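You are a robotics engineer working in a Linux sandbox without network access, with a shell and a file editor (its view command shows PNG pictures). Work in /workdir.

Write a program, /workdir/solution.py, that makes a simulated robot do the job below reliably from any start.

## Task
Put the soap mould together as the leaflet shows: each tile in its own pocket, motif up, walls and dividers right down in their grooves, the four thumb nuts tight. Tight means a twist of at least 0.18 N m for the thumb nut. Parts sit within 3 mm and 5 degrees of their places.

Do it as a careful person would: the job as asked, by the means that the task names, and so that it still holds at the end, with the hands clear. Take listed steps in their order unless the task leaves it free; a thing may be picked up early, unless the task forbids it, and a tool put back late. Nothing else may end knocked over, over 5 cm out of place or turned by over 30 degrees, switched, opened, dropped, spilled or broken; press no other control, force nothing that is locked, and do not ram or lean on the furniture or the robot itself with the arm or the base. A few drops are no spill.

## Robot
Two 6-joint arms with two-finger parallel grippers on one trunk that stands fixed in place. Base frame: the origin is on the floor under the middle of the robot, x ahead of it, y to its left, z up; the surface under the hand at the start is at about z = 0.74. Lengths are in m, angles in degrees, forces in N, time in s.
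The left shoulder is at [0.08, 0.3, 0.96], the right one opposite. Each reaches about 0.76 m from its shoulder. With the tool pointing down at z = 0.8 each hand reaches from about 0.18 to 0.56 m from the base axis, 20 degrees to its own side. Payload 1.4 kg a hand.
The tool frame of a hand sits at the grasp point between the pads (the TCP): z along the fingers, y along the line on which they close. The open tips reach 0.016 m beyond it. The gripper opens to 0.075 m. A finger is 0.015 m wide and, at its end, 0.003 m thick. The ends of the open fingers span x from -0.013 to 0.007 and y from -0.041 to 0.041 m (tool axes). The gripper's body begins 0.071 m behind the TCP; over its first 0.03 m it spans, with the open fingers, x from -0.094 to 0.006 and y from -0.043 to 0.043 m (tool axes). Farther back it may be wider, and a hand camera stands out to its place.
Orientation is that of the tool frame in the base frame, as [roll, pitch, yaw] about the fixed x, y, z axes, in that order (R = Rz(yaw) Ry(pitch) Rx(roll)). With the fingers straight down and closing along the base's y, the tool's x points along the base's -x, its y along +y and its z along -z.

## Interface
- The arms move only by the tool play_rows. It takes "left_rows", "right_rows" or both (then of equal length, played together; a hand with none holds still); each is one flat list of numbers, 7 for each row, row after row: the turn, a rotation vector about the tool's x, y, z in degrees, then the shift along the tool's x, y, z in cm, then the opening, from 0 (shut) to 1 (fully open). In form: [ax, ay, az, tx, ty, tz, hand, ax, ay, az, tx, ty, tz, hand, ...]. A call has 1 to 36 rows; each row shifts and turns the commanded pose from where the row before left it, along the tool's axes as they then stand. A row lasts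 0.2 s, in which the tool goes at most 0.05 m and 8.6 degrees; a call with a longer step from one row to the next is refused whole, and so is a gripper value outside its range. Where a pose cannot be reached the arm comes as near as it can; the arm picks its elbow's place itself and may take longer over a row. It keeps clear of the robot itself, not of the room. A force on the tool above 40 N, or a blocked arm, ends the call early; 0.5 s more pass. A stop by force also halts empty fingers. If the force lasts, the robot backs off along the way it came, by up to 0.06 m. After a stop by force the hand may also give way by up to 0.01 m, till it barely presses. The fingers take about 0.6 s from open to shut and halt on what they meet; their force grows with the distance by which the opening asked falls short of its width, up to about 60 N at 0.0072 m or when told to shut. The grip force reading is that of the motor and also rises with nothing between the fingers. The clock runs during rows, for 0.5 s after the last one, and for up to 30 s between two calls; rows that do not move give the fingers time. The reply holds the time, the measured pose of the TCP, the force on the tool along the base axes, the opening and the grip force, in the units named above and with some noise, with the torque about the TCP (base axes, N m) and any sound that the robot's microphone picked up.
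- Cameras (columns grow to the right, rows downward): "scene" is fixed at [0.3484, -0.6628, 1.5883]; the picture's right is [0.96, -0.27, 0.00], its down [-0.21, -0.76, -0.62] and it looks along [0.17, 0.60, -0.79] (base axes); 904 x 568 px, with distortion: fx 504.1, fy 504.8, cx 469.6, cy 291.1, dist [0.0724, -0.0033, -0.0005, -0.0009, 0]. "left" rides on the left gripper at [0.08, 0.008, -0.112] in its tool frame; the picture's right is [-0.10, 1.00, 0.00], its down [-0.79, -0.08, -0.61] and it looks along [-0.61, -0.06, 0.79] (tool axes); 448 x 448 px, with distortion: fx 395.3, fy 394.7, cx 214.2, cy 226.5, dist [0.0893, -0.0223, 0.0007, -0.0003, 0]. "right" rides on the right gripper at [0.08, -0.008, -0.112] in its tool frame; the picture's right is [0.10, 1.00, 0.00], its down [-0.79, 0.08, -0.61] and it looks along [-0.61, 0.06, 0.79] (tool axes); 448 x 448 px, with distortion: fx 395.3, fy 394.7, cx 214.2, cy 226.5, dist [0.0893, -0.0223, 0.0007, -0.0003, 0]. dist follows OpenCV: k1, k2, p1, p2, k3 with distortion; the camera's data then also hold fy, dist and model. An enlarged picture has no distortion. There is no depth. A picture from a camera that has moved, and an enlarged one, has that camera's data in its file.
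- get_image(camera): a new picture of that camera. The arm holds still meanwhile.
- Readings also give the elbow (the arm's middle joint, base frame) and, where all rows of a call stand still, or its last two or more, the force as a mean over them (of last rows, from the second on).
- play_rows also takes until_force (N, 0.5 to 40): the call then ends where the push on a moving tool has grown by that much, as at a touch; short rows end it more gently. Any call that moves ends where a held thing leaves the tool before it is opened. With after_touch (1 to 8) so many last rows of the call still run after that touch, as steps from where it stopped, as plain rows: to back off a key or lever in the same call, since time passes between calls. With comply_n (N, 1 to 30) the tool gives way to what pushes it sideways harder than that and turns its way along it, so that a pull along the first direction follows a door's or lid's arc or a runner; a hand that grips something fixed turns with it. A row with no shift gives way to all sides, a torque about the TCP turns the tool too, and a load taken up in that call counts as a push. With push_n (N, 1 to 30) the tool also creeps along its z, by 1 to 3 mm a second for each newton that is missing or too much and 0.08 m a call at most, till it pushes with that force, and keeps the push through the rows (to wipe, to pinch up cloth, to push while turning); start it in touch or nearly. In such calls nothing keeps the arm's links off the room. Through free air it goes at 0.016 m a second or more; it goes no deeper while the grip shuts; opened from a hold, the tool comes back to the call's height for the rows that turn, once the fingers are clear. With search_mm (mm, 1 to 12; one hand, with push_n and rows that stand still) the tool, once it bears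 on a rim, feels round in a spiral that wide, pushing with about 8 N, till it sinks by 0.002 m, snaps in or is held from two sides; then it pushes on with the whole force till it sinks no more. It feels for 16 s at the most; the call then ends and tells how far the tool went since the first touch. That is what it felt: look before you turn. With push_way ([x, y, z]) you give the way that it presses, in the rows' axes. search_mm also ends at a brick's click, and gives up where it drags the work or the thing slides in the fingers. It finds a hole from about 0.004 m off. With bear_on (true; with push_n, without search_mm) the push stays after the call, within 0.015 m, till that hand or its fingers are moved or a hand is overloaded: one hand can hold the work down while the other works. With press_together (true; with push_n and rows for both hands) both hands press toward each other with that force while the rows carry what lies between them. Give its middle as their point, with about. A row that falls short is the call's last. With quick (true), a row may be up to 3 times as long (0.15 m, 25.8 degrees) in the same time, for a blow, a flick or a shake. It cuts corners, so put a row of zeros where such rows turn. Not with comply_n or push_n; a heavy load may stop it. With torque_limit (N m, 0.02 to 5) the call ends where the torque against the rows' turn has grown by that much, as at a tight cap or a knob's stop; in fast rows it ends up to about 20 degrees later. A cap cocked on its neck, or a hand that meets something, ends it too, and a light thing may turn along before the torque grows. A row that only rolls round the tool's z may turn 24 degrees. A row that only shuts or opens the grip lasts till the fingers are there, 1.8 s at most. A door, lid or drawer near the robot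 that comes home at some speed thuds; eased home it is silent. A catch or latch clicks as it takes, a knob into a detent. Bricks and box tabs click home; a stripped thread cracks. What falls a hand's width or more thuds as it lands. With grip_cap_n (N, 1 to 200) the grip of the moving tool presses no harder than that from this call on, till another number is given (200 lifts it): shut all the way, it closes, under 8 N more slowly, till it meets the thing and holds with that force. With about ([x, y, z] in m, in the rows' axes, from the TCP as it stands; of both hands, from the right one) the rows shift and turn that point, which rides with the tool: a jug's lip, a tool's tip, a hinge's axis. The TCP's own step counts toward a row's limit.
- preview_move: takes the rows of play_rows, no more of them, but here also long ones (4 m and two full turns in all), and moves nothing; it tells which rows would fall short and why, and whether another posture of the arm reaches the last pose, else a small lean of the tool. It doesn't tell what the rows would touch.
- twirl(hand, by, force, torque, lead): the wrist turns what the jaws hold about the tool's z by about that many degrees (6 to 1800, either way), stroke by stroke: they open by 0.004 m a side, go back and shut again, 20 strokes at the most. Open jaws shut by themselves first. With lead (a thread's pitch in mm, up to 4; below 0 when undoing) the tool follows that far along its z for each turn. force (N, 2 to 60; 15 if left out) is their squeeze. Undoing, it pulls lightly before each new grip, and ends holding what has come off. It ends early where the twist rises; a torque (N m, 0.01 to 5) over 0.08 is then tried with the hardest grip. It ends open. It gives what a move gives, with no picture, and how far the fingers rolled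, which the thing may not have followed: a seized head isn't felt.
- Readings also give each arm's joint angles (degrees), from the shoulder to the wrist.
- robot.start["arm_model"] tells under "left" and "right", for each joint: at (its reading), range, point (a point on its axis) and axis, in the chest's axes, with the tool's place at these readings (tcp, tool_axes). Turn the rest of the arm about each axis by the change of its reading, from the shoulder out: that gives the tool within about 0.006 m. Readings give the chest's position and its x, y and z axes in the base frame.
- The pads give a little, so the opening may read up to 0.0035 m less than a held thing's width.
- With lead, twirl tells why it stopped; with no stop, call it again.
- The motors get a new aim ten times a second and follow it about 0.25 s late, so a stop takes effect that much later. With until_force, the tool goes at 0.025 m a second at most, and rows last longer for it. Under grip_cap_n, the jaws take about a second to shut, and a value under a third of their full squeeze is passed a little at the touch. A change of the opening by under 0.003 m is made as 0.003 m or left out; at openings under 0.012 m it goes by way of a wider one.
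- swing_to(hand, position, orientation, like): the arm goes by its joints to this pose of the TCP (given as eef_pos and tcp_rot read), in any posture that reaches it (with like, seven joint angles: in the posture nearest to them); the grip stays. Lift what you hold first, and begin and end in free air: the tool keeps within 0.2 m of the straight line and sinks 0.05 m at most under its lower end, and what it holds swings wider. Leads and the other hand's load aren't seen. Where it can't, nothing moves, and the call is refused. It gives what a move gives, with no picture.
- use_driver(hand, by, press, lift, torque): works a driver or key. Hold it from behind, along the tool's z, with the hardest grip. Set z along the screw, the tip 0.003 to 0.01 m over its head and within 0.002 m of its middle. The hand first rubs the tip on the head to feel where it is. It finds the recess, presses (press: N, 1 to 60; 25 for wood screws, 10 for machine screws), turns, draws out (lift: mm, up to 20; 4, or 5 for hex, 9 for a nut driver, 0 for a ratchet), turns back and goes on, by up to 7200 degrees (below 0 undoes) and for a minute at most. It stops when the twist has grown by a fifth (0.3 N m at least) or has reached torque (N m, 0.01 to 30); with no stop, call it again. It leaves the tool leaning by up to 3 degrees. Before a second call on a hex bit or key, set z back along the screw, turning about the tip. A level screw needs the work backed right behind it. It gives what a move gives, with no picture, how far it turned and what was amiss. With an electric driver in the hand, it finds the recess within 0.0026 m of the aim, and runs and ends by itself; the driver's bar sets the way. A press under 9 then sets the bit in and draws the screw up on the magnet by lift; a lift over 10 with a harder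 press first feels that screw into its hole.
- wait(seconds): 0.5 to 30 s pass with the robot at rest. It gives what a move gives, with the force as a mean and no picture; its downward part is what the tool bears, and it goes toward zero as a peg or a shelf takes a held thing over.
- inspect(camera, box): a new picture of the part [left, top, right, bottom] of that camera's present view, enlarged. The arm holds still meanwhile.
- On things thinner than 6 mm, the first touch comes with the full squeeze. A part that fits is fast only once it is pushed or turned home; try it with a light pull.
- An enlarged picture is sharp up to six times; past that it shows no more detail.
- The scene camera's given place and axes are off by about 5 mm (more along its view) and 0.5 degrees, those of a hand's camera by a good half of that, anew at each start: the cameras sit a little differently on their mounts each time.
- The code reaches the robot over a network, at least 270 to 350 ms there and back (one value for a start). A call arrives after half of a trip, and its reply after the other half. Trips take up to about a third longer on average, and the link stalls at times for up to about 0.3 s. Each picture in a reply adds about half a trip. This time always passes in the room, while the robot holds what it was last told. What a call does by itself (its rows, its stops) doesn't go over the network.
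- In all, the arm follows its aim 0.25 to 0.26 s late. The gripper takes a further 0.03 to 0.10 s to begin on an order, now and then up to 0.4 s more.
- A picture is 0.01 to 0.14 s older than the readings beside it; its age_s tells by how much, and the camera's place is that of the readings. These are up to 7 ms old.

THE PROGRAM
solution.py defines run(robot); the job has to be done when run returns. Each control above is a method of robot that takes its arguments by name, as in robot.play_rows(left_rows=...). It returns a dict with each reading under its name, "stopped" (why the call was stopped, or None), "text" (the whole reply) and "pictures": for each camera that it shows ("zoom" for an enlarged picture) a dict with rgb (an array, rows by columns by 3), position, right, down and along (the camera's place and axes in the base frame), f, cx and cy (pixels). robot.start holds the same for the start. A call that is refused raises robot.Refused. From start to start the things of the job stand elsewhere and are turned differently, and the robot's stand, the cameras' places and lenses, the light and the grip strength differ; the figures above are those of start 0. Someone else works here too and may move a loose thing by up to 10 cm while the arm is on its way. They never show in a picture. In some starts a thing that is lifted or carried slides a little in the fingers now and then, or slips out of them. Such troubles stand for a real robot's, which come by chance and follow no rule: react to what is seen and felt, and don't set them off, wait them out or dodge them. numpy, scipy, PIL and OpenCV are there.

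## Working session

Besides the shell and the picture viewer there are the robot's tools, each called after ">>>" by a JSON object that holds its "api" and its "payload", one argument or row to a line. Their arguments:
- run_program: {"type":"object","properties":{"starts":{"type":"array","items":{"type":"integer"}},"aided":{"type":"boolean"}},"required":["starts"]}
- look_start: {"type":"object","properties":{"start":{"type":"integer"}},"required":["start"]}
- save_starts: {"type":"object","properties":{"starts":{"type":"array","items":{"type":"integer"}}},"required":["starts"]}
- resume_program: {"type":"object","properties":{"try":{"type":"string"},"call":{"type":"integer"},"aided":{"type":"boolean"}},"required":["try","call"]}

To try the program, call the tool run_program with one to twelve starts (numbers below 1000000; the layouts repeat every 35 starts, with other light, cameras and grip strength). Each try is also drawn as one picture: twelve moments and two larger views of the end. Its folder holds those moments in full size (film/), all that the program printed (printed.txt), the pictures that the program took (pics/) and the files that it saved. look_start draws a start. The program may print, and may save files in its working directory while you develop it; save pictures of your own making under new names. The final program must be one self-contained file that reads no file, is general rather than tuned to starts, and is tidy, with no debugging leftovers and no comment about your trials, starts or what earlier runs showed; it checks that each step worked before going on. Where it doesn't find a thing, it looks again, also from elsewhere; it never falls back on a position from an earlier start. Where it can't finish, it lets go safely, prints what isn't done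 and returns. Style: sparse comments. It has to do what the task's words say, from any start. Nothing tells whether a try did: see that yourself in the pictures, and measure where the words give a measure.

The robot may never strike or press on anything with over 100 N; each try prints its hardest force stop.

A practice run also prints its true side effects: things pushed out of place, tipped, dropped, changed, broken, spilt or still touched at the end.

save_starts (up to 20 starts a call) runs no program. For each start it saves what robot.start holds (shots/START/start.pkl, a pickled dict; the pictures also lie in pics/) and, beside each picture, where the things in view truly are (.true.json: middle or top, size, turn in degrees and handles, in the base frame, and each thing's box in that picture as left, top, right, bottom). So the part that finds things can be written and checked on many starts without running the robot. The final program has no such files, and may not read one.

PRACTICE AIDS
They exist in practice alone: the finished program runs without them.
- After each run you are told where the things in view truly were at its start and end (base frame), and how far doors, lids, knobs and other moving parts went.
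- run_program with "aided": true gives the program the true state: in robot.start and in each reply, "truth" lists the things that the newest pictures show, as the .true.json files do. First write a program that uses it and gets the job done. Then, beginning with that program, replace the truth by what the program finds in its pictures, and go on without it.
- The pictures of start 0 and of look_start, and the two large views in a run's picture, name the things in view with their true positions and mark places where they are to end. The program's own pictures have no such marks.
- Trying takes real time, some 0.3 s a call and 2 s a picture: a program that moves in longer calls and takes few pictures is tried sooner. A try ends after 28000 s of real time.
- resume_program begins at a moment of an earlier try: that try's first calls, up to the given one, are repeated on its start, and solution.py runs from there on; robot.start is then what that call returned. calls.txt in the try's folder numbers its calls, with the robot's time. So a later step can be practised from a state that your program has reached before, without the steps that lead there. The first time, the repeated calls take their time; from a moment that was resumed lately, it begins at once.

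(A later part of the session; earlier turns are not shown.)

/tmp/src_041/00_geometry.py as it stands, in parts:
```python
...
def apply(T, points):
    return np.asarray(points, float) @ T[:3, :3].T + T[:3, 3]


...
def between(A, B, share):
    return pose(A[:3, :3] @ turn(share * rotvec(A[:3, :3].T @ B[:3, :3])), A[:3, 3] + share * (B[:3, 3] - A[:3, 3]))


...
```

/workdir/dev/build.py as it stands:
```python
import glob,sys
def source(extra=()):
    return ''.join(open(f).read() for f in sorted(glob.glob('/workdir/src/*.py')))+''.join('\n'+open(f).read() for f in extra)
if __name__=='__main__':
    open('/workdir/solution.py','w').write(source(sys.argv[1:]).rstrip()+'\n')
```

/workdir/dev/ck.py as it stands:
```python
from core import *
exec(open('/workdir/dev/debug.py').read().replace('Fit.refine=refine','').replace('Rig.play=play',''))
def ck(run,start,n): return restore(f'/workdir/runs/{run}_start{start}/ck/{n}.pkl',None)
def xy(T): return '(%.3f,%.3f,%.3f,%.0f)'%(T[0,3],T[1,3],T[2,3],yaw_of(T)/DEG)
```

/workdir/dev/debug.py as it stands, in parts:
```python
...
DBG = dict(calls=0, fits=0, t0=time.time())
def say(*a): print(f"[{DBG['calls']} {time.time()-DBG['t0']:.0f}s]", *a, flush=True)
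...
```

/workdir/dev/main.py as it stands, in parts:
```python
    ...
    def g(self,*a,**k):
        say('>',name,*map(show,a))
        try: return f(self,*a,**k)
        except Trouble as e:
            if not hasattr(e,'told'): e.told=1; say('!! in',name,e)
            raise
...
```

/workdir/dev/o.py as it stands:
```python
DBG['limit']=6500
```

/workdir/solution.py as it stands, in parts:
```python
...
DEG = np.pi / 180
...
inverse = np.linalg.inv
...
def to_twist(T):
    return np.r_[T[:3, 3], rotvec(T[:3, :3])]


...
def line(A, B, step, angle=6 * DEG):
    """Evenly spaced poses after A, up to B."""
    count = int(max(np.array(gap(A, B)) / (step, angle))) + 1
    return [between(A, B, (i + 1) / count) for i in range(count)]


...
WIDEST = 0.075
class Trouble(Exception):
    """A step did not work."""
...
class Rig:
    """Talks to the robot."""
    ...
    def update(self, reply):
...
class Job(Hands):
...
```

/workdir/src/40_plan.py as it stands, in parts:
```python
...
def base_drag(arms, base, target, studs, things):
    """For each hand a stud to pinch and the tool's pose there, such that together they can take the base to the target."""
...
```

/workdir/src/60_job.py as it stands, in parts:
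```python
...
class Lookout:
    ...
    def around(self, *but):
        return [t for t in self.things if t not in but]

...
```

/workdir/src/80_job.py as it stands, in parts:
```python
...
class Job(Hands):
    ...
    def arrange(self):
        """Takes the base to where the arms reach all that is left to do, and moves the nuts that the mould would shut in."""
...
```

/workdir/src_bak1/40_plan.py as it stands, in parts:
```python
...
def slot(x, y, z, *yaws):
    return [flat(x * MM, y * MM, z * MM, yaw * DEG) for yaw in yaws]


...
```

```bash
cd /workdir; cat dev/mock.py dev/mocks.sh; cat dev/q8.py
```

```text
from core import *
import os
from layouts import things as tt
class R:
    class Refused(Exception): pass
    def __init__(s,n): s.start=pickle.load(open(f'/workdir/shots/{n}/start.pkl','rb'))
def xy(T): return '(%.2f,%.2f,%.0f)'%(T[0,3],T[1,3],yaw_of(T)/DEG)
class Mock(Job):
    def setup(s,n):
        T=truth_things(tt(n)); s.log=[]
        for t in [s.base,s.rack]+s.parts:
            u=[u for u in T if u.name==t.name]
            if u and t.kind!='nut':
                T.remove(u[0]); t.T=u[0].T; s.things.append(t)
                if 'divider' in t.kind: t.attach(s.rack)
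        rng=np.random.default_rng(n); x0=min(footprint(t).real.min() for t in s.things)
        for t in s.lost():
            for k in range(999):
                c=complex(rng.uniform(max(x0,.23),x0+.1+k*3e-4),rng.uniform(-.1-k*1e-3,.15) if t.kind=='nut' else rng.uniform(-.5,-.1))
                if gaps(t.shape.size,np.array([c]),0,s.things).min()>.018: break
            t.T=flat(c.real,c.imag,TABLE,0); s.things.append(t)
        s.outline,s.rack_home=border(s.things),s.rack.T
    def pick(s,w):
        w.part.handled+=1; w.arm.tool.T=w.pick(); w.part.attach(w.arm.tool); w.part.T=inverse(w.grasp); w.arm.held,w.arm.width,w.arm.tries,w.arm.way=w.part,w.width-.001,0,w; s.c=w.cost
    def put_down(s,arm,goal,blindly=False):
        p=arm.held; arm.held=None; p.parent=None; p.T=goal; s.log.append(f'PUT {p.name}{xy(goal)}:{s.c:.0f}')
    def place(s,arm,slot,where):
        p=arm.held; arm.held=None; p.parent=s.base; p.T=where.copy(); slot.part=p; s.log.append(f'{p.name[0]}{arm.name[0].upper()}{s.c:.0f}')
    def hand_over(s,g,t,W): s.pick(t); s.log.append('HANDOVER '+t.part.name)
    def tighten(s,slot):
        arm,tilt,a,b,_=strokes(s.rig.arms,slot.part); slot.tight=True; s.log[-1]+='/%.0f'%((a-b)/DEG)
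    def slide(s,arm,thing,touch,move,hook):
        s.log.append(f'SLIDE {thing.name}{int(hook)}{(((move@thing.T)-thing.T)[:2,3]*100).round().astype(int).tolist()}r{yaw_of(move)/DEG:.0f}t%.0f'%(np.arccos(-touch[2,2])/DEG)); thing.T=move@thing.T
    def drag_base(s,target):
        studs=[np.r_[sl.poses[0][:2,3],.062] for sl in s.steps[-1]]
        for share in (1,.6,.3):
            goal=between(s.base.world,target,share)
            if base_drag(s.rig.arms,s.base,goal,studs,s.around(s.base,*s.riders(s.base))): break
        else: raise Trouble('no drag '+xy(s.base.T)+xy(target))
        s.log.append(f'BASE{xy(s.base.T)}>{xy(goal)}'+('' if share==1 else str(share))); s.base.T=goal
    def search(s): pass
if __name__=='__main__':
  for n in list(map(int,sys.argv[1:])) or range(35):
    n%=35
    j=Mock(R(n)); j.setup(n); t0=time.time(); ok='OK'
    bad=0
    for i in range(120):
        try:
            if not j.advance(): break
        except Trouble as e:
            bad+=1; j.log.append('!'+str(e)[:40])
            if bad>5: ok='FAIL'; pickle.dump([(t.kind,t.name,t.world) for t in j.things],open(f'/tmp/fail{n}.pkl','wb')); break
    else: ok='LOOP'
    print(n,ok,'%.0fs'%(time.time()-t0),' '.join(j.log)[-int(os.environ.get('W',420)):],'rack %.0f'%(gap(j.rack.T,j.rack_home)[0]*1e3),flush=True)
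#!/bin/bash
cd /workdir/dev; (W=2000 python mock.py $1 > /tmp/m1.txt 2>&1 & W=2000 python mock.py $2 > /tmp/m2.txt 2>&1; wait)
cat /tmp/m1.txt /tmp/m2.txt | python -c "
import sys,re
n=0
for l in sys.stdin:
    w=l.split(); n+=1
    if w[1]!='OK' or '!' in l or int(w[-1])>25 or l.count('PUT')>7: print(w[0],w[1],w[2],'PUT',l.count('PUT'),'BASE',l.count('BASE'),re.findall(r'![a-z ]*',l)[:2],w[-1])
print(n,'runs')"
from rv import *
import sys
def test(s,V,truth):
    t0=time.time(); job=Job.__new__(Job); job.steps=leaflet(); job.slots=sum(job.steps,[]); job.base,job.rack=Thing('base',np.eye(4)),Thing('rack',np.eye(4))
    job.parts=[Thing(slot.kind,np.eye(4),slot.name) for slot in job.slots]; job.outline=None
    job.things=[]; job.recognise(V,False,2); first=[t.name for t in job.lost()]
    bad=[]
    for th in job.things:
        U=[u for u in truth if u.name==th.name]
        if th.kind in('rack',) or not U: continue
        d=min(gap(th.world,u.world)[0] for u in U)
        if d>0.028 and (th.kind!='nut' or not grounded(th)): bad.append((th.name,xy(th.world),round(d,3)))
    print(s,'lost',first,'riders',len(job.riders(job.rack)),'BAD',bad,'%.0fs'%(time.time()-t0),flush=True)
for s in map(int,sys.argv[1:]):
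    job,V=survey('040',s); test(s,V[:12],layout_truth(s))
```

```bash
cd /workdir/dev; (timeout 560 python q8.py 70 78 76 84 91 > /tmp/a.txt 2>&1 & timeout 560 python q8.py 99 73 83 90 96 > /tmp/b.txt 2>&1; wait); cat /tmp/a.txt /tmp/b.txt
```

```text
70 lost ['nut', 'nut'] riders 3 BAD [] 50s
78 lost ['orange', 'long wall', 'nut', 'nut'] riders 3 BAD [] 43s
76 lost ['yellow', 'purple', 'blue', 'long wall'] riders 3 BAD [] 43s
84 lost ['yellow'] riders 3 BAD [] 56s
91 lost ['nut'] riders 3 BAD [] 28s
99 lost [] riders 3 BAD [] 48s
73 lost ['orange'] riders 3 BAD [] 37s
83 lost [] riders 3 BAD [] 46s
90 lost [] riders 3 BAD [] 62s
96 lost [] riders 3 BAD [] 29s
```

```bash
cd /workdir; timeout 570 bash dev/mocks.sh "$(seq 0 2 34)" "$(seq 1 2 33)"
```

```text
35 runs
```

```bash
cd /workdir; for s in 76 110; do grep -n "drag_base\|> arrange" runs/041_start$s/printed.txt | head -5; ls runs/041_start$s/ck | sort -n | head -5 | tr '\n' ' '; done; cat src/30_arm.py
```

```text
23:[94 224s] > arrange
53:[165 318s] > arrange
63:[176 338s] > arrange
232:[518 878s] > arrange
252:[553 928s] > arrange
94.pkl 165.pkl 176.pkl 193.pkl 229.pkl 23:[65 155s] > arrange
42:[112 213s] > drag_base (0.434,-0.051,0.740,-179)
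48:[123 228s] > drag_base (0.428,-0.058,0.740,-178)
52:[131 236s] !! in drag_base the arms are in each other's way
61:[144 254s] > arrange
65.pkl 144.pkl 163.pkl 183.pkl 202.pkl # ---------------------------------------------------------------- the arms

LIMITS = np.array([(-148, 173), (-88, 118), (2, 175), (-88, 88), (2, 178), (-118, 118)]) * DEG
STRAIGHTEST, ELBOW_PLAY = 26 * DEG, 8.5 * DEG
SLACK = np.array([0.7, 0.6, 0.8, 1.2, 1.6, 1.5]) * DEG
WIDEST = 0.075


class Trouble(Exception):
    """A step did not work."""


def camera_pose(picture):
    return pose(np.c_[picture['right'], picture['down'], picture['along']], picture['position'])


def hand_things(T, opening):
    return [Thing('hand', T)] + [Thing('finger', T @ np.diag([1, side, 1, 1]) @ shift(y=opening / 2)) for side in (1, -1)]


class Arm:
    """The readings' kinematics, and a calibrated copy of them that tells where the tool truly is."""

    def __init__(self, name):
        self.name, self.side = name, 1 if name == 'left' else -1
        s = self.side
        self.foot = np.array([0.06, 0.3 * s, 0.96])
        self.pivots = self.foot + [(0, 0, 0), (0.02, 0, 0), (0.02, 0, 0.264), (-0.04, 0, 0.509), (-0.04, 0, 0.583),
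                                   (-0.04, 0, 0.583), (0.004, -0.1663 * s, 0.583)]
        self.axes = np.array([(0, 0, -s), (0, 1, 0), (0, 1, 0), (0, 1, 0), (-s, 0, 0), (0, 1, 0)], float)
        self.home = pose(np.array([(1, 0, 0), (0, 0, -s), (0, s, 0)]), self.pivots[6])
        self.screws = np.zeros((6, 4, 4))
        for screw, axis, pivot in zip(self.screws, self.axes, self.pivots):
            screw[:3, :3], screw[:3, 3] = np.cross(np.eye(3), axis), np.cross(pivot, axis)
        along = unit(np.array([-0.6092, -0.0596 * s, 0.7908]))
        right = unit(np.cross(along, UP))
        self.tool = Node(np.eye(4))
        self.camera = Node(pose(np.c_[right, np.cross(along, right), along], (0.08, 0.0078 * s, -0.112)), self.tool)
        self.q = self.read = self.aim = self.aimed = self.opening = self.held = self.way = self.width = None
        self.asked, self.tries = WIDEST, 0
        self.forget()

    def forget(self):
        self.sightings, self.flaws, self.doubt, self.fix = [], np.zeros(48), np.eye(48), np.eye(4)
        self.links = self.flawed_links(self.flaws)

    def flawed_links(self, flaws):
        """Each link is a little out of shape, and each joint reads off."""
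        twists = flaws[:42].reshape(7, 6) * np.vstack([spread(10, 0.4), [spread(0.8, 0.15)] * 5, spread(1.5, 0.3)])
        twists[:6, 3:] += self.axes * (flaws[42:] * (0.7, 0.7, 1, 3, 2, 2) * DEG)[:, None]
        twists[:2, 4] += np.array([-0.7, 0.8]) * DEG
        return [shift(*p) @ from_twist(x) @ shift(*-p) for p, x in zip(self.pivots, twists)]

    def forward(self, q, links=None):
        q = np.asarray(q)[..., None, None]
        T = np.eye(4)
        for i, screw in enumerate(self.screws):
            if links:
                T = T @ links[i]
            T = T @ (np.eye(4) + np.sin(q[..., i, :, :]) * screw + (1 - np.cos(q[..., i, :, :])) * screw @ screw)
        return (T @ links[6] if links else T) @ self.home

    def limbs(self, q):
        T, parts = np.eye(4), []
        for kind, screw, angle in zip((None, 'upper arm', 'forearm', 'wrist'), self.screws, self.true_posture(q, self.links)):
            T = T @ (np.eye(4) + np.sin(angle) * screw + (1 - np.cos(angle)) * screw @ screw)
            parts += [Thing(kind, T @ shift(*self.foot))] if kind else []
        return parts

    def body(self):
        return self.limbs(self.q) + hand_things(self.tool.T, self.opening)

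    def backward(self, T):
        x, z = T[..., :3, 0], T[..., :3, 2]
        wrist = T[..., :3, 3] - 0.1663 * z - 0.044 * x - self.foot
        out = unit(wrist * (1, 1, 0))
        dot = lambda a, b: (a * b).sum(-1)
        pitch = np.arctan2(dot(z, out), z[..., 2]) % (2 * np.pi)
        level = out * np.cos(pitch)[..., None] - UP * np.sin(pitch)[..., None]
        r, h = dot(wrist, out) - 0.02 - 0.074 * np.sin(pitch), wrist[..., 2] - 0.074 * np.cos(pitch)
        upper, fore = 0.264, np.hypot(0.06, 0.245)
        bend = np.arccos(np.clip((r * r + h * h - upper ** 2 - fore ** 2) / (2 * upper * fore), -1, 1))
        q2 = np.arctan2(r, h) - np.arctan2(fore * np.sin(bend), upper + fore * np.cos(bend))
        q3 = bend + np.arctan2(0.06, 0.245)
        return np.stack([-self.side * np.arctan2(out[..., 1], out[..., 0]), q2, q3, pitch - q2 - q3,
                         np.arccos(np.clip(-self.side * dot(z, np.cross(UP, out)), -1, 1)),
                         -self.side * np.arctan2(dot(np.cross(level, x), z), dot(level, x))], -1)

    def true_posture(self, q, links):
        """The wrist sags, and the elbow is never farther from its reading than its play."""
        sagged, pitch = np.array(q), np.sum(q[..., 1:4], -1)
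        sagged[..., 3] += 0.8 * DEG * np.sin(pitch)
        sagged[..., 4] -= 0.5 * DEG * np.cos(pitch) * np.cos(q[..., 4])
        true = self.backward(self.forward(sagged, links))
        excess = np.clip(true[..., 2], q[..., 2] - ELBOW_PLAY, q[..., 2] + ELBOW_PLAY) - true[..., 2]
        return true + excess[..., None] * (0, -0.49, 1, -0.51, 0, 0)

    def truly(self, q):
        return self.fix @ self.forward(self.true_posture(q, self.links))

    def solve(self, T):
        """The joint readings at which the tool truly has this pose (or these poses)."""
        q = true = self.backward(inverse(self.fix) @ np.asarray(T))
        for _ in range(5):
            q = q + wrap(true - self.true_posture(q, self.links))
        q[..., 2] = np.where(true[..., 2] < STRAIGHTEST - ELBOW_PLAY, 0, q[..., 2])
        return q

    def ease(self, q):
        """How far the posture is from the nearest joint limit and from the stretched arm."""
        return np.minimum(np.minimum(q - LIMITS[:, 0], LIMITS[:, 1] - q).min(-1) - 2 * DEG, q[..., 2] - STRAIGHTEST)

    def pivoted(self):
        """How far the part in the hand has turned between the pads."""
        return gap(self.held.T @ self.way.grasp, np.eye(4))[1]

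    def take(self, read):
        self.read = read
        self.tool.T = self.truly(self.q) @ inverse(self.forward(self.q)) @ read

    def keep_fix(self):
        """Keeps what a fit has made of the tool's pose as a correction for the moves nearby."""
        fitted = self.tool.T
        self.fix = np.eye(4)
        self.take(self.read)
        self.fix, self.tool.T = fitted @ inverse(self.tool.T), fitted

    def linearise(self, q):
        """The camera's pose, and how it changes with the flaws."""
        C = self.forward(self.true_posture(q, self.links)) @ self.camera.T
        back = inverse(C)
        D = np.array([back @ self.forward(self.true_posture(q, self.flawed_links(self.flaws + step))) @ self.camera.T
                      for step in 1e-3 * np.eye(48)])
        return C, np.moveaxis(np.concatenate([D[..., :3, 3], D[..., (2, 0, 1), (1, 2, 0)]], -1), 0, -1) / 1e-3

    def camera_doubt(self, q):
        J = self.linearise(q)[1]
        return J @ self.doubt @ np.swapaxes(J, -1, -2) + np.diag(spread(0.8, 0.15) ** 2)

    def learn(self, camera, covariance):
        """Takes the camera's fitted pose as a sighting, and fits the flaws to all sightings."""
        seen = camera @ inverse(self.read @ self.camera.T) @ self.forward(self.q) @ self.camera.T
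        self.sightings.append((self.q, seen, inverse(np.linalg.cholesky(covariance + np.diag(spread(0.6, 0.12) ** 2)))))
        qs, seen, whiten = map(np.array, zip(*self.sightings))
        for _ in range(2):
            C, J = self.linearise(qs)
            r = np.einsum('nij,nj->ni', whiten, [to_twist(D) for D in inverse(C) @ seen])
            w = 1 / np.sqrt(1 + (r * r).mean(1) / 9) if _ else np.ones(len(r))
            J, r = (w[:, None, None] * whiten @ J).reshape(-1, 48), (w[:, None] * r).ravel()
            self.doubt = inverse(J.T @ J + np.eye(48))
            self.flaws = self.flaws + self.doubt @ (J.T @ r - self.flaws)
            self.links = self.flawed_links(self.flaws)
        self.take(self.read)


class Rig:
    """Talks to the robot."""

    def __init__(self, robot):
        self.robot = robot
        self.left, self.right = self.arms = Arm('left'), Arm('right')
        self.scene = Node(camera_pose(robot.start['pictures']['scene']))
        self.update(robot.start)

    def other(self, arm):
        return self.arms[arm is self.left]

    def update(self, reply):
        self.reply = reply
        for arm in self.arms:
            roll, pitch, yaw = np.array(reply[arm.name + '_tcp_rot']) * DEG
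            arm.q = np.delete(reply[arm.name + '_joint angles'], 2) * DEG
            arm.take(pose(turn((0, 0, yaw)) @ turn((0, pitch, 0)) @ turn((roll, 0, 0)), reply[arm.name + '_eef_pos']))
            arm.opening = reply[arm.name + '_opening']
            arm.aim = arm.read
        return reply

    def play(self, paths, **options):
        """Plays paths of poses, given as the readings would have them, and tells why they were stopped, if so."""
        paths = {arm: line(arm.aim, path[0], 0.04, 8 * DEG) + list(path[1:]) for arm, path in paths.items()}
        count = max(map(len, paths.values()))
        for first in range(0, count, 36):
            rows, aims = {}, {}
            for arm, path in paths.items():
                poses = [arm.aim] + [path[min(i, len(path) - 1)] for i in range(first, min(first + 36, count))]
                steps = np.array([to_twist(inverse(a) @ b) for a, b in zip(poses, poses[1:])])
                table = np.c_[steps[:, 3:] / DEG, steps[:, :3] * 100, np.full(len(steps), arm.asked / WIDEST)]
                rows[arm.name + '_rows'], aims[arm] = np.round(table, 5).ravel().tolist(), poses[-1]
            stopped = self.update(self.robot.play_rows(**rows, **options))['stopped']
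            if 'meet the other arm' in self.reply['text']:
                raise Trouble("the arms are in each other's way")
            for arm, aim in aims.items():
                arm.aimed = arm.read if stopped else aim
            for arm in self.arms:
                if arm.held and arm.opening < 0.6 * arm.width:
                    raise Trouble(f'the {arm.held.name} slipped out of the fingers')
            if stopped:
                return stopped
            for arm in aims if first + 36 < count else ():
                arm.aim = arm.aimed

    def rows_through(self, arm, postures, step):
        """Poses for a way through these postures, straight in the joints' space."""
        path, last = [], arm.q
        for q in postures:
            fine = arm.forward(np.linspace(last, q, 9))
            lengths = [max(np.array(gap(a, b)) / (step, step * 7.5 * DEG / 0.04)) for a, b in zip(fine, fine[1:])]
            path += list(arm.forward(np.linspace(last, q, int(8 * max(lengths)) + 2)[1:]))
            last = q
        return path

    def rows_along(self, arm, poses, step):
        """Poses for a way that is truly straight between these poses."""
        path = [arm.tool.T]
        for T in poses:
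            path += line(path[-1], T, step)
        return self.reachable(arm, path[1:])

    def reachable(self, arm, poses):
        """True poses as the readings would have them."""
        postures = arm.solve(poses)
        if arm.ease(postures).min() < -6 * DEG:
            raise Trouble(f'the {arm.name} arm cannot reach there')
        return list(arm.forward(postures))

    def follow(self, paths, **options):
        stopped = self.play(paths, **options)
        if stopped:
            raise Trouble(stopped)

    def move(self, arm, *poses, step=0.02, **options):
        self.follow({arm: self.rows_along(arm, poses, step)}, **options)

    def settle(self, arm, T, within=0.7 * MM, lever=0.05, tries=3):
        """Corrects the tool's pose till it is that near, for points as far from it as the lever."""
        for _ in range(tries):
            offset, angle = gap(arm.tool.T, T)
            if np.hypot(offset, angle * lever) < within:
                break
            self.move(arm, T)

    def way_in(self, arm, T):
        """Poses that lead up and come down to this one from the same side in every joint, so that friction and play act alike."""
        q, above = arm.solve([T, raised(T, 0.01)])
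        way = (above - q) * (0, 1, 1, 1, 0, 0)
        way = np.where(way < 0, -1, 1) * np.clip(abs(way), SLACK, 4 * DEG)
        clear = [raised(arm.aim, T[2, 3] - arm.tool.T[2, 3] + 0.004)] * int(arm.tool.T[2, 3] < T[2, 3])
        return clear + line(clear[0] if clear else arm.aim, arm.forward(q + way), 0.02) + list(arm.forward(q + np.outer((1, 0.5, 0), way)))

    def trim(self, arm, share, touching):
        """Lets the next move make up for only a share of the last one's error and, after a touch, hardly press any harder."""
        arm.aim = between(arm.aimed, arm.read, share)
        arm.aim[2, 3] = min(arm.read[2, 3], arm.aimed[2, 3] + (0.001 if touching else np.inf))

    def grip(self, widths, **options):
        for arm, width in widths.items():
            arm.asked = float(np.clip(width, 0, WIDEST))
        self.play({arm: [arm.read] * (3 if arm.asked == 0 else 1) for arm in widths}, **options)

    def picture(self, camera, box=None):
        if box is None:
            return self.robot.get_image(camera=camera)['pictures'][camera]
        return self.robot.inspect(camera=camera, box=[int(round(b)) for b in box])['pictures']['zoom']

    def look(self, arm, box=None):
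        return View(self.picture(arm.name, box), arm.camera, self.other(arm).body()).mask_gripper(arm.opening)
```

```bash
cd /workdir; grep -n "drag_base\|!!" runs/041_start76/printed.txt | head -8; grep -n "> drag_base" runs/041_start*/printed.txt | cut -c1-120; cd dev; cat > q15.py <<'EOF'
from ck import *
for s,n in ((110,65),(76,94)):
  for rep in range(3):
    job=ck('041',s,n)
    class Done(Exception): pass
    def drag(target):
        base=job.base; studs=[np.r_[slot.poses[0][:2,3],.062] for slot in job.steps[-1]]
        for share in (1,.6,.3):
            goal=between(base.world,target,share); t0=time.time(); g=base_drag(job.rig.arms,base,goal,studs,job.around(base))
            print(s,xy(base.world),xy(goal),share,g and [(a.name,apply(base.world,v[0])[:2].round(2),xy(v[1])) for a,v in g.items()],'%.1fs'%(time.time()-t0))
            if g: break
        raise Done
    job.drag_base=drag
    def pick(w): job.w=w
    def put(arm,goal): job.w.part.T=goal
    job.pick=pick; job.put_down=put
    try: job.arrange()
    except Done: pass
EOF
python q15.py
```

```text
47:[157 302s] !! in put_down the nut slipped out of the fingers
58:[168 325s] !! in pick the nut is not where it was
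245:[546 917s] !! in put_down the nut slipped out of the fingers
253:[553 928s] > drag_base (0.400,-0.089,0.740,64)
256:[556 935s] !! in drag_base the arms are in each other's way
262:[565 948s] > drag_base (0.387,-0.090,0.740,60)
268:[573 975s] !! in drag_base the arms are in each other's way
272:[575 982s] !! in recover the arms are in each other's way
runs/041_start102/printed.txt:55:[145 247s] > drag_base (0.439,0.012,0.740,91)
runs/041_start110/printed.txt:42:[112 213s] > drag_base (0.434,-0.051,0.740,-179)
runs/041_start110/printed.txt:48:[123 228s] > drag_base (0.428,-0.058,0.740,-178)
runs/041_start110/printed.txt:62:[144 254s] > drag_base (0.425,-0.045,0.740,-175)
runs/041_start110/printed.txt:72:[163 277s] > drag_base (0.434,-0.051,0.740,-176)
runs/041_start110/printed.txt:82:[183 306s] > drag_base (0.427,-0.053,0.740,-179)
runs/041_start110/printed.txt:92:[202 330s] > drag_base (0.440,-0.048,0.740,-176)
runs/041_start110/printed.txt:107:[222 357s] > drag_base (0.435,-0.047,0.740,-177)
runs/041_start110/printed.txt:118:[247 402s] > drag_base (0.434,-0.034,0.740,-179)
runs/041_start110/printed.txt:129:[268 432s] > drag_base (0.426,-0.041,0.740,-179)
runs/041_start110/printed.txt:133:[279 447s] > drag_base (0.434,-0.036,0.740,-180)
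runs/041_start110/printed.txt:137:[290 458s] > drag_base (0.434,-0.046,0.740,-178)
runs/041_start73/printed.txt:53:[139 225s] > drag_base (0.438,-0.068,0.740,-89)
runs/041_start73/printed.txt:67:[158 257s] > drag_base (0.428,-0.057,0.740,-86)
runs/041_start73/printed.txt:71:[169 272s] > drag_base (0.423,-0.066,0.740,-90)
runs/041_start76/printed.txt:253:[553 928s] > drag_base (0.400,-0.089,0.740,64)
runs/041_start76/printed.txt:262:[565 948s] > drag_base (0.387,-0.090,0.740,60)
runs/041_start78/printed.txt:40:[90 196s] > drag_base (0.418,-0.041,0.740,91)
runs/041_start84/printed.txt:30:[80 181s] > drag_base (0.410,0.074,0.740,-79)
runs/041_start84/printed.txt:36:[91 197s] > drag_base (0.400,0.088,0.740,-69)
runs/041_start90/printed.txt:47:[116 215s] > drag_base (0.428,0.017,0.740,-91)
runs/041_start91/printed.txt:42:[119 224s] > drag_base (0.432,0.030,0.740,-92)
runs/041_start96/printed.txt:48:[106 185s] > drag_base (0.442,0.004,0.740,-87)
runs/041_start99/printed.txt:29:[79 181s] > drag_base (0.444,-0.031,0.740,-86)
runs/041_start99/printed.txt:35:[90 196s] > drag_base (0.445,-0.029,0.740,-85)
runs/041_start99/printed.txt:44:[116 223s] > drag_base (0.438,-0.030,0.740,-86)
runs/041_start99/printed.txt:48:[127 240s] > drag_base (0.439,-0.030,0.740,-87)
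110 (0.534,-0.074,0.740,167) (0.424,-0.049,0.740,-177) 1 [('left', array([0.45, 0.03]), '(0.451,0.030,0.818,-165)'), ('right', array([ 0.41, -0.13]), '(0.415,-0.133,0.817,165)')] 1.0s
110 (0.534,-0.074,0.740,167) (0.440,-0.052,0.740,-176) 1 [('left', array([0.45, 0.03]), '(0.451,0.030,0.818,-165)'), ('right', array([ 0.41, -0.13]), '(0.415,-0.133,0.817,165)')] 1.0s
110 (0.534,-0.074,0.740,167) (0.433,-0.062,0.740,-177) 1 [('left', array([0.45, 0.03]), '(0.451,0.030,0.818,-165)'), ('right', array([ 0.41, -0.13]), '(0.415,-0.133,0.817,165)')] 1.0s
76 (0.472,-0.173,0.740,8) (0.396,-0.079,0.740,-4) 1 [('left', array([ 0.36, -0.11]), '(0.355,-0.105,0.819,165)'), ('right', array([ 0.38, -0.27]), '(0.382,-0.271,0.818,150)')] 1.1s
76 (0.472,-0.173,0.740,8) (0.393,-0.084,0.740,-1) 1 [('left', array([ 0.36, -0.11]), '(0.355,-0.105,0.819,165)'), ('right', array([ 0.38, -0.27]), '(0.382,-0.271,0.818,150)')] 1.1s
```

```bash
cd /workdir; sed -n 42,140p runs/041_start110/printed.txt | cut -c1-170 | grep -v "fit sight" | head -70
```

```text
[112 213s] > drag_base (0.434,-0.051,0.740,-179)
[117 219s] TEXT ["left joints allow a turn about the tool's z of: [20.0, -100.0]", "right joints allow a turn about the tool's z of: [90.0, -140.0]"]
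[118 220s] TEXT ["left joints allow a turn about the tool's z of: [20.0, -100.0]", "right joints allow a turn about the tool's z of: [90.0, -140.0]"]
[123 228s] > drag_base (0.428,-0.058,0.740,-178)
[131 236s] TEXT ['left hand out of reach, approached as far as the arm can: row 2 (row 2: the arm would meet the other arm; short by 0.004 m and 0.0 degrees)', "left join
[131 236s] !! in drag_base the arms are in each other's way
Trouble: the arms are in each other's way
[131 236s] > recover
[133 239s] TEXT ['left hand out of reach, approached as far as the arm can: row 1 (row 1: the arm would meet the other arm; short by 0.01 m and 0.0 degrees)', "left joint
[133 239s] !! in recover the arms are in each other's way
Trouble: the arms are in each other's way
[133 239s] > recover
[136 242s] > search
[144 254s]   found LOST []
[144 254s] > arrange
[144 254s] > drag_base (0.425,-0.045,0.740,-175)
[152 264s] TEXT ['left hand out of reach, approached as far as the arm can: row 1 (row 1: the arm would meet the other arm; short by 0.004 m and 0.0 degrees)', "left join
[152 264s] !! in drag_base the arms are in each other's way
Trouble: the arms are in each other's way
[152 264s] > recover
[156 267s] > search
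[163 277s]   found LOST []
[163 277s] > arrange
[163 277s] > drag_base (0.434,-0.051,0.740,-176)
[171 289s] TEXT ['left hand out of reach, approached as far as the arm can: row 1 (row 1: the arm would meet the other arm; short by 0.004 m and 0.0 degrees)', "left join
[171 289s] !! in drag_base the arms are in each other's way
Trouble: the arms are in each other's way
[171 289s] > recover
[175 292s] > search
[183 306s]   found LOST []
[183 306s] > arrange
[183 306s] > drag_base (0.427,-0.053,0.740,-179)
[191 318s] TEXT ['left hand out of reach, approached as far as the arm can: row 2 (row 2: the arm would meet the other arm; short by 0.006 m and 0.0 degrees)', "left join
[191 318s] !! in drag_base the arms are in each other's way
Trouble: the arms are in each other's way
[191 318s] > recover
[195 322s] > search
[202 330s]   found LOST []
[202 330s] > arrange
[202 330s] > drag_base (0.440,-0.048,0.740,-176)
[210 341s] STOPPED play_rows stopped in row 3 (left hand): the arm was blocked (arm near the other arm); the commanded pose is now the measured one
[210 341s] TEXT ["left joints allow a turn about the tool's z of: [0.0, -80.0]", "right joints allow a turn about the tool's z of: [100.0, 0.0]", 'stops so far: 1', 'stop
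[210 341s] !! in drag_base stopped in row 3 (left hand): the arm was blocked (arm near the other arm); the commanded pose is now the measured one
Trouble: stopped in row 3 (left hand): the arm was blocked (arm near the other arm); the commanded pose is now the measured one
[210 341s] > recover
[211 343s] TEXT ["left joints allow a turn about the tool's z of: [0.0, -80.0]", 'stops so far: 1']
[212 344s] TEXT ["left joints allow a turn about the tool's z of: [0.0, -80.0]", 'stops so far: 1']
[213 345s] TEXT ["right joints allow a turn about the tool's z of: [100.0, -10.0]", 'stops so far: 1']
[214 346s] TEXT ["right joints allow a turn about the tool's z of: [100.0, 0.0]", 'stops so far: 1']
[214 346s] > search
[222 357s]   found LOST []
[222 357s] > arrange
[222 357s] > drag_base (0.435,-0.047,0.740,-177)
[227 364s] TEXT ["left joints allow a turn about the tool's z of: [0.0, -80.0]", "right joints allow a turn about the tool's z of: [100.0, -10.0]", 'stops so far: 1']
[228 365s] TEXT ["left joints allow a turn about the tool's z of: [0.0, -80.0]", "right joints allow a turn about the tool's z of: [100.0, -10.0]", 'stops so far: 1']
[233 371s] > pick left long wall(0.326,0.186,0.740,-92) cost 0.0 lean 0 tilt 5 at -1 open 36
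[240 380s] > put_down left (0.326,0.208,0.740,86)
[243 397s]  fit watch 0.92/124 long wall 0.92/124 [ 0.9  0.2 -3.1 -0.1 -0.8 -0.1]
[247 402s] > drag_base (0.434,-0.034,0.740,-179)
[258 415s] > lose base(0.434,-0.034,0.740,-179)
[258 415s] !! in drag_base the base is not where it was
Trouble: the base is not where it was
[258 415s] > recover
[260 416s] > search
[268 432s]   found base(0.434,-0.055,0.740,175) LOST []
[268 432s] > arrange
[268 432s] > drag_base (0.426,-0.041,0.740,-179)
[279 447s] > drag_base (0.434,-0.036,0.740,-180)
[290 458s] > drag_base (0.434,-0.046,0.740,-178)
```

```bash
cd /workdir; cat > dev/stress.py <<'EOF'
# ======== dev only: lets parts go during their first swing, to exercise the recovery
SR=np.random.default_rng()
DROP={'tile':0.1,'long wall':0.35,'end wall':0.35,'long divider':0.5,'cross divider':0.5,'bar':0.2,'nut':0.15}
_pick=Job.pick
def pick(self,way):
    _pick(self,way); p=way.part
    DBG['drop']=not p.__dict__.get('dropped') and SR.random()<DROP[p.kind]
    if DBG['drop']: p.dropped=1
Job.pick=pick
_swing=Job.swing
def swing(self,arm,T,opening=None):
    DBG['swinging']=arm.held is not None
    try: _swing(self,arm,T,opening)
    finally: DBG['swinging']=False
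Job.swing=swing
_play3=Rig.play
def play(self,paths,**o):
    if DBG.get('drop') and DBG.get('swinging'):
        DBG['drop']=False; (arm,path),=paths.items(); n=int(SR.integers(3,7))
        poses=[arm.aim]+(line(arm.aim,path[0],0.04,8*DEG)+list(path[1:]))[:n]
        steps=np.array([to_twist(inverse(a)@b) for a,b in zip(poses,poses[1:])]); g=np.zeros(len(steps)); g[-2:]=min((arm.width+0.008)/WIDEST,1)
        self.update(self.robot.play_rows(**{arm.name+'_rows':np.round(np.c_[steps[:,3:]/DEG,steps[:,:3]*100,g],5).ravel().tolist()}))
        say('DROPPED',arm.held.name,xy(arm.held.world))
        _play3(self,{arm:[arm.read]*4}); raise Trouble('test drop did not fall')
    return _play3(self,paths,**o)
Job.pick=pick; Rig.play=play
EOF
echo "DBG['limit']=7000" > dev/o.py; python dev/build.py dev/debug.py dev/main.py dev/stress.py dev/o.py; python -c "import ast;ast.parse(open('solution.py').read())"; rm -rf /tmp/src_042; cp -r src /tmp/src_042; df -h /workdir | tail -1; du -sh runs
```

```text
/dev/vda        252G  7.3G   74G   9% /
5.7G	runs
```

>>> {"api": "run_program", "payload": {
  "starts": [76,110,99,106,107,109,112,114,115,116]
}}

```text
start 76: the program ran to its end; ended at 2484 s after 1244 calls; force stops 0; side effects: none; picture: runs/042_start76/film.png
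truly, at the start (base frame, m): mould base middle [0.47, -0.17, 0.786], turned 8.0 degrees; pink motif tile middle [0.387, -0.416, 0.747], turned -107.0 degrees; yellow motif tile middle [0.336, -0.636, 0.747], turned -28.0 degrees; teal motif tile middle [0.37, -0.335, 0.747], turned -95.0 degrees; purple motif tile middle [0.275, -0.381, 0.747], turned -58.0 degrees; orange motif tile middle [0.359, -0.528, 0.747], turned -94.0 degrees; blue motif tile middle [0.242, -0.51, 0.747], turned -97.0 degrees; long wall middle [0.216, 0.126, 0.765], turned -95.0 degrees; end wall middle [0.336, 0.089, 0.765], turned 94.0 degrees; cross divider middle [0.544, 0.113, 0.771], turned -98.0 degrees; clamp bar middle [0.465, -0.418, 0.745], turned -90.0 degrees; long wall middle [0.292, 0.059, 0.765], turned 94.0 degrees; end wall middle [0.409, 0.156, 0.765], turned -102.0 degrees; cross divider middle [0.584, 0.107, 0.771], turned -98.0 degrees; clamp bar middle [0.582, -0.5, 0.745], turned 108.0 degrees; long divider middle [0.504, 0.119, 0.771], turned -98.0 degrees
truly, at the end (base frame, m): mould base middle [0.381, -0.078, 0.786], turned -14.0 degrees; pink motif tile middle [0.335, -0.026, 0.762], turned -14.0 degrees; yellow motif tile middle [0.39, -0.04, 0.762], turned 166.0 degrees; teal motif tile middle [0.445, -0.055, 0.762], turned -14.0 degrees; purple motif tile middle [0.316, -0.102, 0.762], turned -14.0 degrees; orange motif tile middle [0.371, -0.115, 0.762], turned -14.0 degrees; blue motif tile middle [0.427, -0.129, 0.762], turned -14.0 degrees; long wall middle [0.361, -0.159, 0.785], turned -14.0 degrees; end wall middle [0.468, -0.1, 0.785], turned 76.0 degrees; cross divider middle [0.354, -0.07, 0.785], turned -104.0 degrees; clamp bar middle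 [0.28, -0.053, 0.815], turned 76.0 degrees; long wall middle [0.401, 0.003, 0.785], turned 166.0 degrees; end wall middle [0.294, -0.056, 0.785], turned -104.0 degrees; cross divider middle [0.409, -0.085, 0.785], turned -104.0 degrees; clamp bar middle [0.482, -0.104, 0.815], turned -103.0 degrees; long divider middle [0.381, -0.078, 0.785], turned -14.0 degrees
, 0.29] w 24.5 53.6
[1237 2767s]  fit follow_nut 0.66/686 base 0.68/198 [0.  0.3 0.  0.  0.  0.1] [ 0.   0.   0.4 -0.1  0.   0. ]
[1240 2777s] STOPPED play_rows stopped in row 3 (right hand): the torque grew by the amount asked; the commanded pose is now the measured one
[1240 2777s]   twist 0.45 [0.08, -0.07, 0.03] w 24.0 52.4
The mould is put together.
[1244 2783s] END 19 done; MB 259 cpu 226
                                                                                                                                                                                                                                                                                                                                                                                                                                                                                                                                                                                                                                                                                                                                                                                                                                                                                                                                                                                                                                                                                                                                                                                                                                                                                                                                                                                                                                                                                                                                                                                                                                                                                                   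                                                                                                                                                                                                                                                                                                                                                                                                                                                                                 .

start 110: the program ran to its end; ended at 3496 s after 1596 calls; force stops 6, the hardest at 62 N; side effects: none; picture: runs/042_start110/film.png
truly, at the start (base frame, m): mould base middle [0.534, -0.057, 0.786], turned 168.0 degrees; pink motif tile middle [0.451, -0.383, 0.747], turned -79.0 degrees; yellow motif tile middle [0.426, -0.547, 0.747], turned 174.0 degrees; teal motif tile middle [0.489, -0.269, 0.747], turned -62.0 degrees; purple motif tile middle [0.343, -0.316, 0.747], turned -80.0 degrees; orange motif tile middle [0.383, -0.466, 0.747], turned -91.0 degrees; blue motif tile middle [0.343, -0.393, 0.747], turned -97.0 degrees; long wall middle [0.325, 0.201, 0.765], turned -92.0 degrees; end wall middle [0.431, 0.184, 0.765], turned 100.0 degrees; cross divider middle [0.606, 0.235, 0.771], turned -107.0 degrees; long wall middle [0.375, 0.219, 0.765], turned 89.0 degrees; end wall middle [0.506, 0.27, 0.765], turned -91.0 degrees; cross divider middle [0.644, 0.223, 0.771], turned -107.0 degrees; clamp bar middle [0.719, -0.273, 0.745], turned -162.0 degrees; long divider middle [0.568, 0.246, 0.771], turned -107.0 degrees; thumb nut middle [0.327, 0.036, 0.747], turned -115.0 degrees
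truly, at the end (base frame, m): mould base middle [0.346, -0.382, 0.786], turned 140.0 degrees; pink motif tile middle [0.365, -0.447, 0.762], turned -40.0 degrees; yellow motif tile middle [0.32, -0.411, 0.762], turned -40.0 degrees; teal motif tile middle [0.277, -0.374, 0.762], turned -40.0 degrees; purple motif tile middle [0.414, -0.388, 0.762], turned -40.0 degrees; orange motif tile middle [0.37, -0.351, 0.762], turned -40.0 degrees; blue motif tile middle [0.326, -0.315, 0.762], turned -40.0 degrees; long wall middle [0.292, -0.445, 0.785], turned -40.0 degrees; end wall middle [0.277, -0.323, 0.785], turned -130.0 degrees; cross divider middle [0.367, -0.399, 0.785], turned 50.0 degrees; clamp bar middle [0.267, -0.314, 0.815], turned 51.0 degrees; long wall middle [0.399, -0.317, 0.785], turned 140.0 degrees; end wall middle [0.413, -0.438, 0.785], turned 50.0 degrees; cross divider middle [0.323, -0.362, 0.785], turned 50.0 degrees; clamp bar middle [0.425, -0.447, 0.815], turned -130.0 degrees; long divider middle [0.344, -0.381, 0.785], turned 140.0 degrees
0.22/48 nut 0.22/48 [ 6.1 -1.9  0.   0.   0.  -0.2] [ 0.7 -0.   0.2  0.   0.1 -0. ]
[1594 7586s] > lose nut(0.354,-0.531,0.740,-28)
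[1594 7586s] !! in put_down the nut is not where it was
Trouble: the nut is not where it was
[1594 7586s] > recover
Not done: nut is not in its place; nut is not in its place; nut is not in its place; nut is not in its place
[1596 7589s] END 15 done; MB 252 cpu 574
                                                                                                                                                                                                                                                                                                                                                                                                                                                                                                                                                                                                                                                                                                                                                                                                                                                                                                                                                                                                                                                                                                                                                                                                                                                                                                                                                                                                                                                                                                                                                                                                                                                                                                                                                                                                                                                                                                                                                                                                                                                                                                                                                                                    .

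start 99: the program ran to its end; ended at 1301 s after 720 calls; force stops 0; side effects: none; picture: runs/042_start99/film.png
truly, at the start (base frame, m): mould base middle [0.505, -0.061, 0.786], turned -90.0 degrees; pink motif tile middle [0.509, -0.421, 0.747], turned 169.0 degrees; yellow motif tile middle [0.365, -0.466, 0.747], turned -90.0 degrees; teal motif tile middle [0.56, -0.299, 0.747], turned -171.0 degrees; purple motif tile middle [0.375, -0.268, 0.747], turned -98.0 degrees; orange motif tile middle [0.513, -0.534, 0.747], turned 36.0 degrees; blue motif tile middle [0.385, -0.38, 0.747], turned 140.0 degrees; long wall middle [0.322, 0.253, 0.765], turned -93.0 degrees; end wall middle [0.533, 0.273, 0.765], turned 95.0 degrees; cross divider middle [0.684, 0.155, 0.771], turned -84.0 degrees; clamp bar middle [0.711, -0.416, 0.745], turned -3.0 degrees; long wall middle [0.38, 0.243, 0.765], turned 89.0 degrees; end wall middle [0.44, 0.221, 0.765], turned -109.0 degrees; cross divider middle [0.724, 0.16, 0.771], turned -84.0 degrees; clamp bar middle [0.692, -0.076, 0.745], turned 101.0 degrees; long divider middle [0.645, 0.151, 0.771], turned -84.0 degrees
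truly, at the end (base frame, m): mould base middle [0.442, -0.035, 0.786], turned -91.0 degrees; pink motif tile middle [0.481, 0.022, 0.762], turned 89.0 degrees; yellow motif tile middle [0.481, -0.035, 0.762], turned -91.0 degrees; teal motif tile middle [0.48, -0.093, 0.762], turned -91.0 degrees; purple motif tile middle [0.405, 0.023, 0.762], turned -91.0 degrees; orange motif tile middle [0.404, -0.034, 0.762], turned 89.0 degrees; blue motif tile middle [0.403, -0.091, 0.762], turned 89.0 degrees; long wall middle [0.358, -0.034, 0.785], turned -91.0 degrees; end wall middle [0.441, -0.125, 0.785], turned -1.0 degrees; cross divider middle [0.443, -0.007, 0.785], turned -1.0 degrees; clamp bar middle [0.441, -0.14, 0.815], turned -1.0 degrees; long wall middle [0.526, -0.037, 0.785], turned 89.0 degrees; end wall middle [0.444, 0.054, 0.785], turned 179.0 degrees; cross divider middle [0.443, -0.064, 0.785], turned -1.0 degrees; clamp bar middle [0.588, -0.319, 0.745], turned 114.0 degrees; long divider middle [0.442, -0.035, 0.785], turned -91.0 degrees
9 1242s] > arrange
[719 1242s] > return_rack
[719 1242s] > bring bar(0.586,-0.322,0.738,-66) slot bar
[719 1242s] > draw_near bar(0.586,-0.322,0.738,-66)
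Trouble: no hand can bring the bar to its place
[719 1244s] > recover
Not done: bar is not in its place; nut is not in its place; nut is not in its place; nut is not in its place; nut is not in its place
[720 1252s] END 14 done; MB 260 cpu 167
                                                                                                                                                                                                                                                                                                                                                                                                                                                                                                                                                                                                                                                                                                                                                                                                                                                                                                                                                                                                                                                                                                                                                                                                                                                                                                                                                                                                                                                                                                                                                                                                                                                                                                                                                                                                                                                                                                                                                                                                                                                                                                                                                                                    .

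start 106: the program ran to its end; ended at 2142 s after 1080 calls; force stops 0; side effects: none; picture: runs/042_start106/film.png
truly, at the start (base frame, m): mould base middle [0.468, -0.07, 0.786], turned -98.0 degrees; pink motif tile middle [0.427, -0.388, 0.747], turned -16.0 degrees; yellow motif tile middle [0.309, -0.552, 0.747], turned -43.0 degrees; teal motif tile middle [0.44, -0.258, 0.747], turned -90.0 degrees; purple motif tile middle [0.297, -0.284, 0.747], turned -112.0 degrees; orange motif tile middle [0.409, -0.545, 0.747], turned 178.0 degrees; blue motif tile middle [0.312, -0.399, 0.747], turned -20.0 degrees; long wall middle [0.284, 0.182, 0.765], turned -98.0 degrees; end wall middle [0.4, 0.251, 0.765], turned 88.0 degrees; cross divider middle [0.589, 0.23, 0.771], turned -107.0 degrees; clamp bar middle [0.546, -0.376, 0.745], turned 83.0 degrees; long wall middle [0.342, 0.226, 0.765], turned 86.0 degrees; end wall middle [0.463, 0.218, 0.765], turned -85.0 degrees; cross divider middle [0.627, 0.218, 0.771], turned -107.0 degrees; clamp bar middle [0.657, -0.204, 0.745], turned -83.0 degrees; long divider middle [0.551, 0.241, 0.771], turned -107.0 degrees
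truly, at the end (base frame, m): mould base middle [0.426, -0.047, 0.786], turned -90.0 degrees; pink motif tile middle [0.465, 0.011, 0.762], turned -90.0 degrees; yellow motif tile middle [0.465, -0.046, 0.762], turned 90.0 degrees; teal motif tile middle [0.465, -0.104, 0.762], turned -90.0 degrees; purple motif tile middle [0.388, 0.01, 0.762], turned -90.0 degrees; orange motif tile middle [0.388, -0.046, 0.762], turned -90.0 degrees; blue motif tile middle [0.387, -0.104, 0.762], turned 90.0 degrees; long wall middle [0.343, -0.047, 0.785], turned -90.0 degrees; end wall middle [0.427, 0.042, 0.785], turned 180.0 degrees; cross divider middle [0.427, -0.018, 0.785], turned 180.0 degrees; clamp bar middle [0.426, -0.151, 0.815], turned -180.0 degrees; long wall middle [0.51, -0.047, 0.785], turned 90.0 degrees; end wall middle [0.427, -0.137, 0.785], turned 0.0 degrees; cross divider middle [0.427, -0.076, 0.785], turned 180.0 degrees; clamp bar middle [0.427, 0.056, 0.815], turned 0.0 degrees; long divider middle [0.427, -0.047, 0.785], turned 90.0 degrees
ut to its place
[1079 2423s] > recover
[1079 2423s] > arrange
[1079 2423s] > return_rack
[1079 2423s] > bring nut(0.821,-0.164,0.752,176) slot nut
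[1079 2423s] > draw_near nut(0.821,-0.164,0.752,176)
[1079 2425s] > stand_up nut(0.821,-0.164,0.752,176)
Trouble: no hand can bring the nut to its place
[1079 2425s] > recover
Not done: nut is not in its place
[1080 2433s] END 18 done; MB 256 cpu 236
                                                                                                                                                                                                                                                                                                                                                                                                                                                                                                                                                                                                                                                                                                                                                                                                                                                                                                                                                                                                                                                                                                                                                                                                                                                                                                                                                                                                                                                                                                                                                                                                                                                                                                                                                                                                                                                                                                                                                                                                                                                                                                                                                                                    .

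start 107: the program ran to its end; ended at 705 s after 377 calls; force stops 0; side effects: sm side1 is still touched; picture: runs/042_start107/film.png
truly, at the start (base frame, m): mould base middle [0.523, 0.044, 0.786], turned -90.0 degrees; pink motif tile middle [0.43, -0.283, 0.747], turned -118.0 degrees; yellow motif tile middle [0.34, -0.407, 0.747], turned 48.0 degrees; teal motif tile middle [0.46, -0.188, 0.747], turned 12.0 degrees; purple motif tile middle [0.355, -0.142, 0.747], turned 133.0 degrees; orange motif tile middle [0.479, -0.412, 0.747], turned 15.0 degrees; blue motif tile middle [0.33, -0.282, 0.747], turned -28.0 degrees; long wall middle [0.349, 0.406, 0.765], turned -92.0 degrees; end wall middle [0.539, 0.367, 0.765], turned 93.0 degrees; cross divider middle [0.648, 0.276, 0.771], turned -114.0 degrees; clamp bar middle [0.546, -0.245, 0.745], turned -93.0 degrees; long wall middle [0.404, 0.312, 0.765], turned 88.0 degrees; end wall middle [0.455, 0.289, 0.765], turned -87.0 degrees; cross divider middle [0.685, 0.26, 0.771], turned -114.0 degrees; clamp bar middle [0.665, -0.202, 0.745], turned -78.0 degrees; long divider middle [0.612, 0.293, 0.771], turned -114.0 degrees
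truly, at the end (base frame, m): mould base middle [0.451, 0.018, 0.786], turned -83.0 degrees; pink motif tile middle [0.482, 0.079, 0.762], turned -83.0 degrees; teal motif tile middle [0.419, -0.044, 0.762], turned 98.0 degrees; purple motif tile middle [0.405, 0.069, 0.762], turned 97.0 degrees; blue motif tile middle [0.333, -0.281, 0.747], turned -29.0 degrees; long wall middle [0.349, 0.406, 0.765], turned -92.0 degrees; end wall middle [0.539, 0.367, 0.765], turned 93.0 degrees; cross divider middle [0.648, 0.276, 0.771], turned -114.0 degrees; clamp bar middle [0.546, -0.245, 0.745], turned -93.0 degrees; long wall middle [0.428, 0.257, 0.76], turned 91.0 degrees; end wall middle [0.499, 0.286, 0.746], turned -93.0 degrees; cross divider middle [0.685, 0.26, 0.771], turned -114.0 degrees; clamp bar middle [0.665, -0.202, 0.745], turned -78.0 degrees; long divider middle [0.612, 0.293, 0.771], turned -114.0 degrees; thumb nut middle [0.465, 0.452, 0.747], turned 141.0 degrees; thumb nut middle [0.305, 0.17, 0.747], turned -102.0 degrees
e "solution.py", line 43, in raised
    return shift(z=height) @ T
           ~~~~~^^^^^^^^^^
  File "solution.py", line 39, in shift
    return pose(None, (x, y, z))
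  File "solution.py", line 34, in pose
    T[:3, 3] = p
    ~^^^^^^^
ValueError: setting an array element with a sequence. The requested array would exceed the maximum number of dimension of 1.
[377 598s] END 6 done; MB 236 cpu 70
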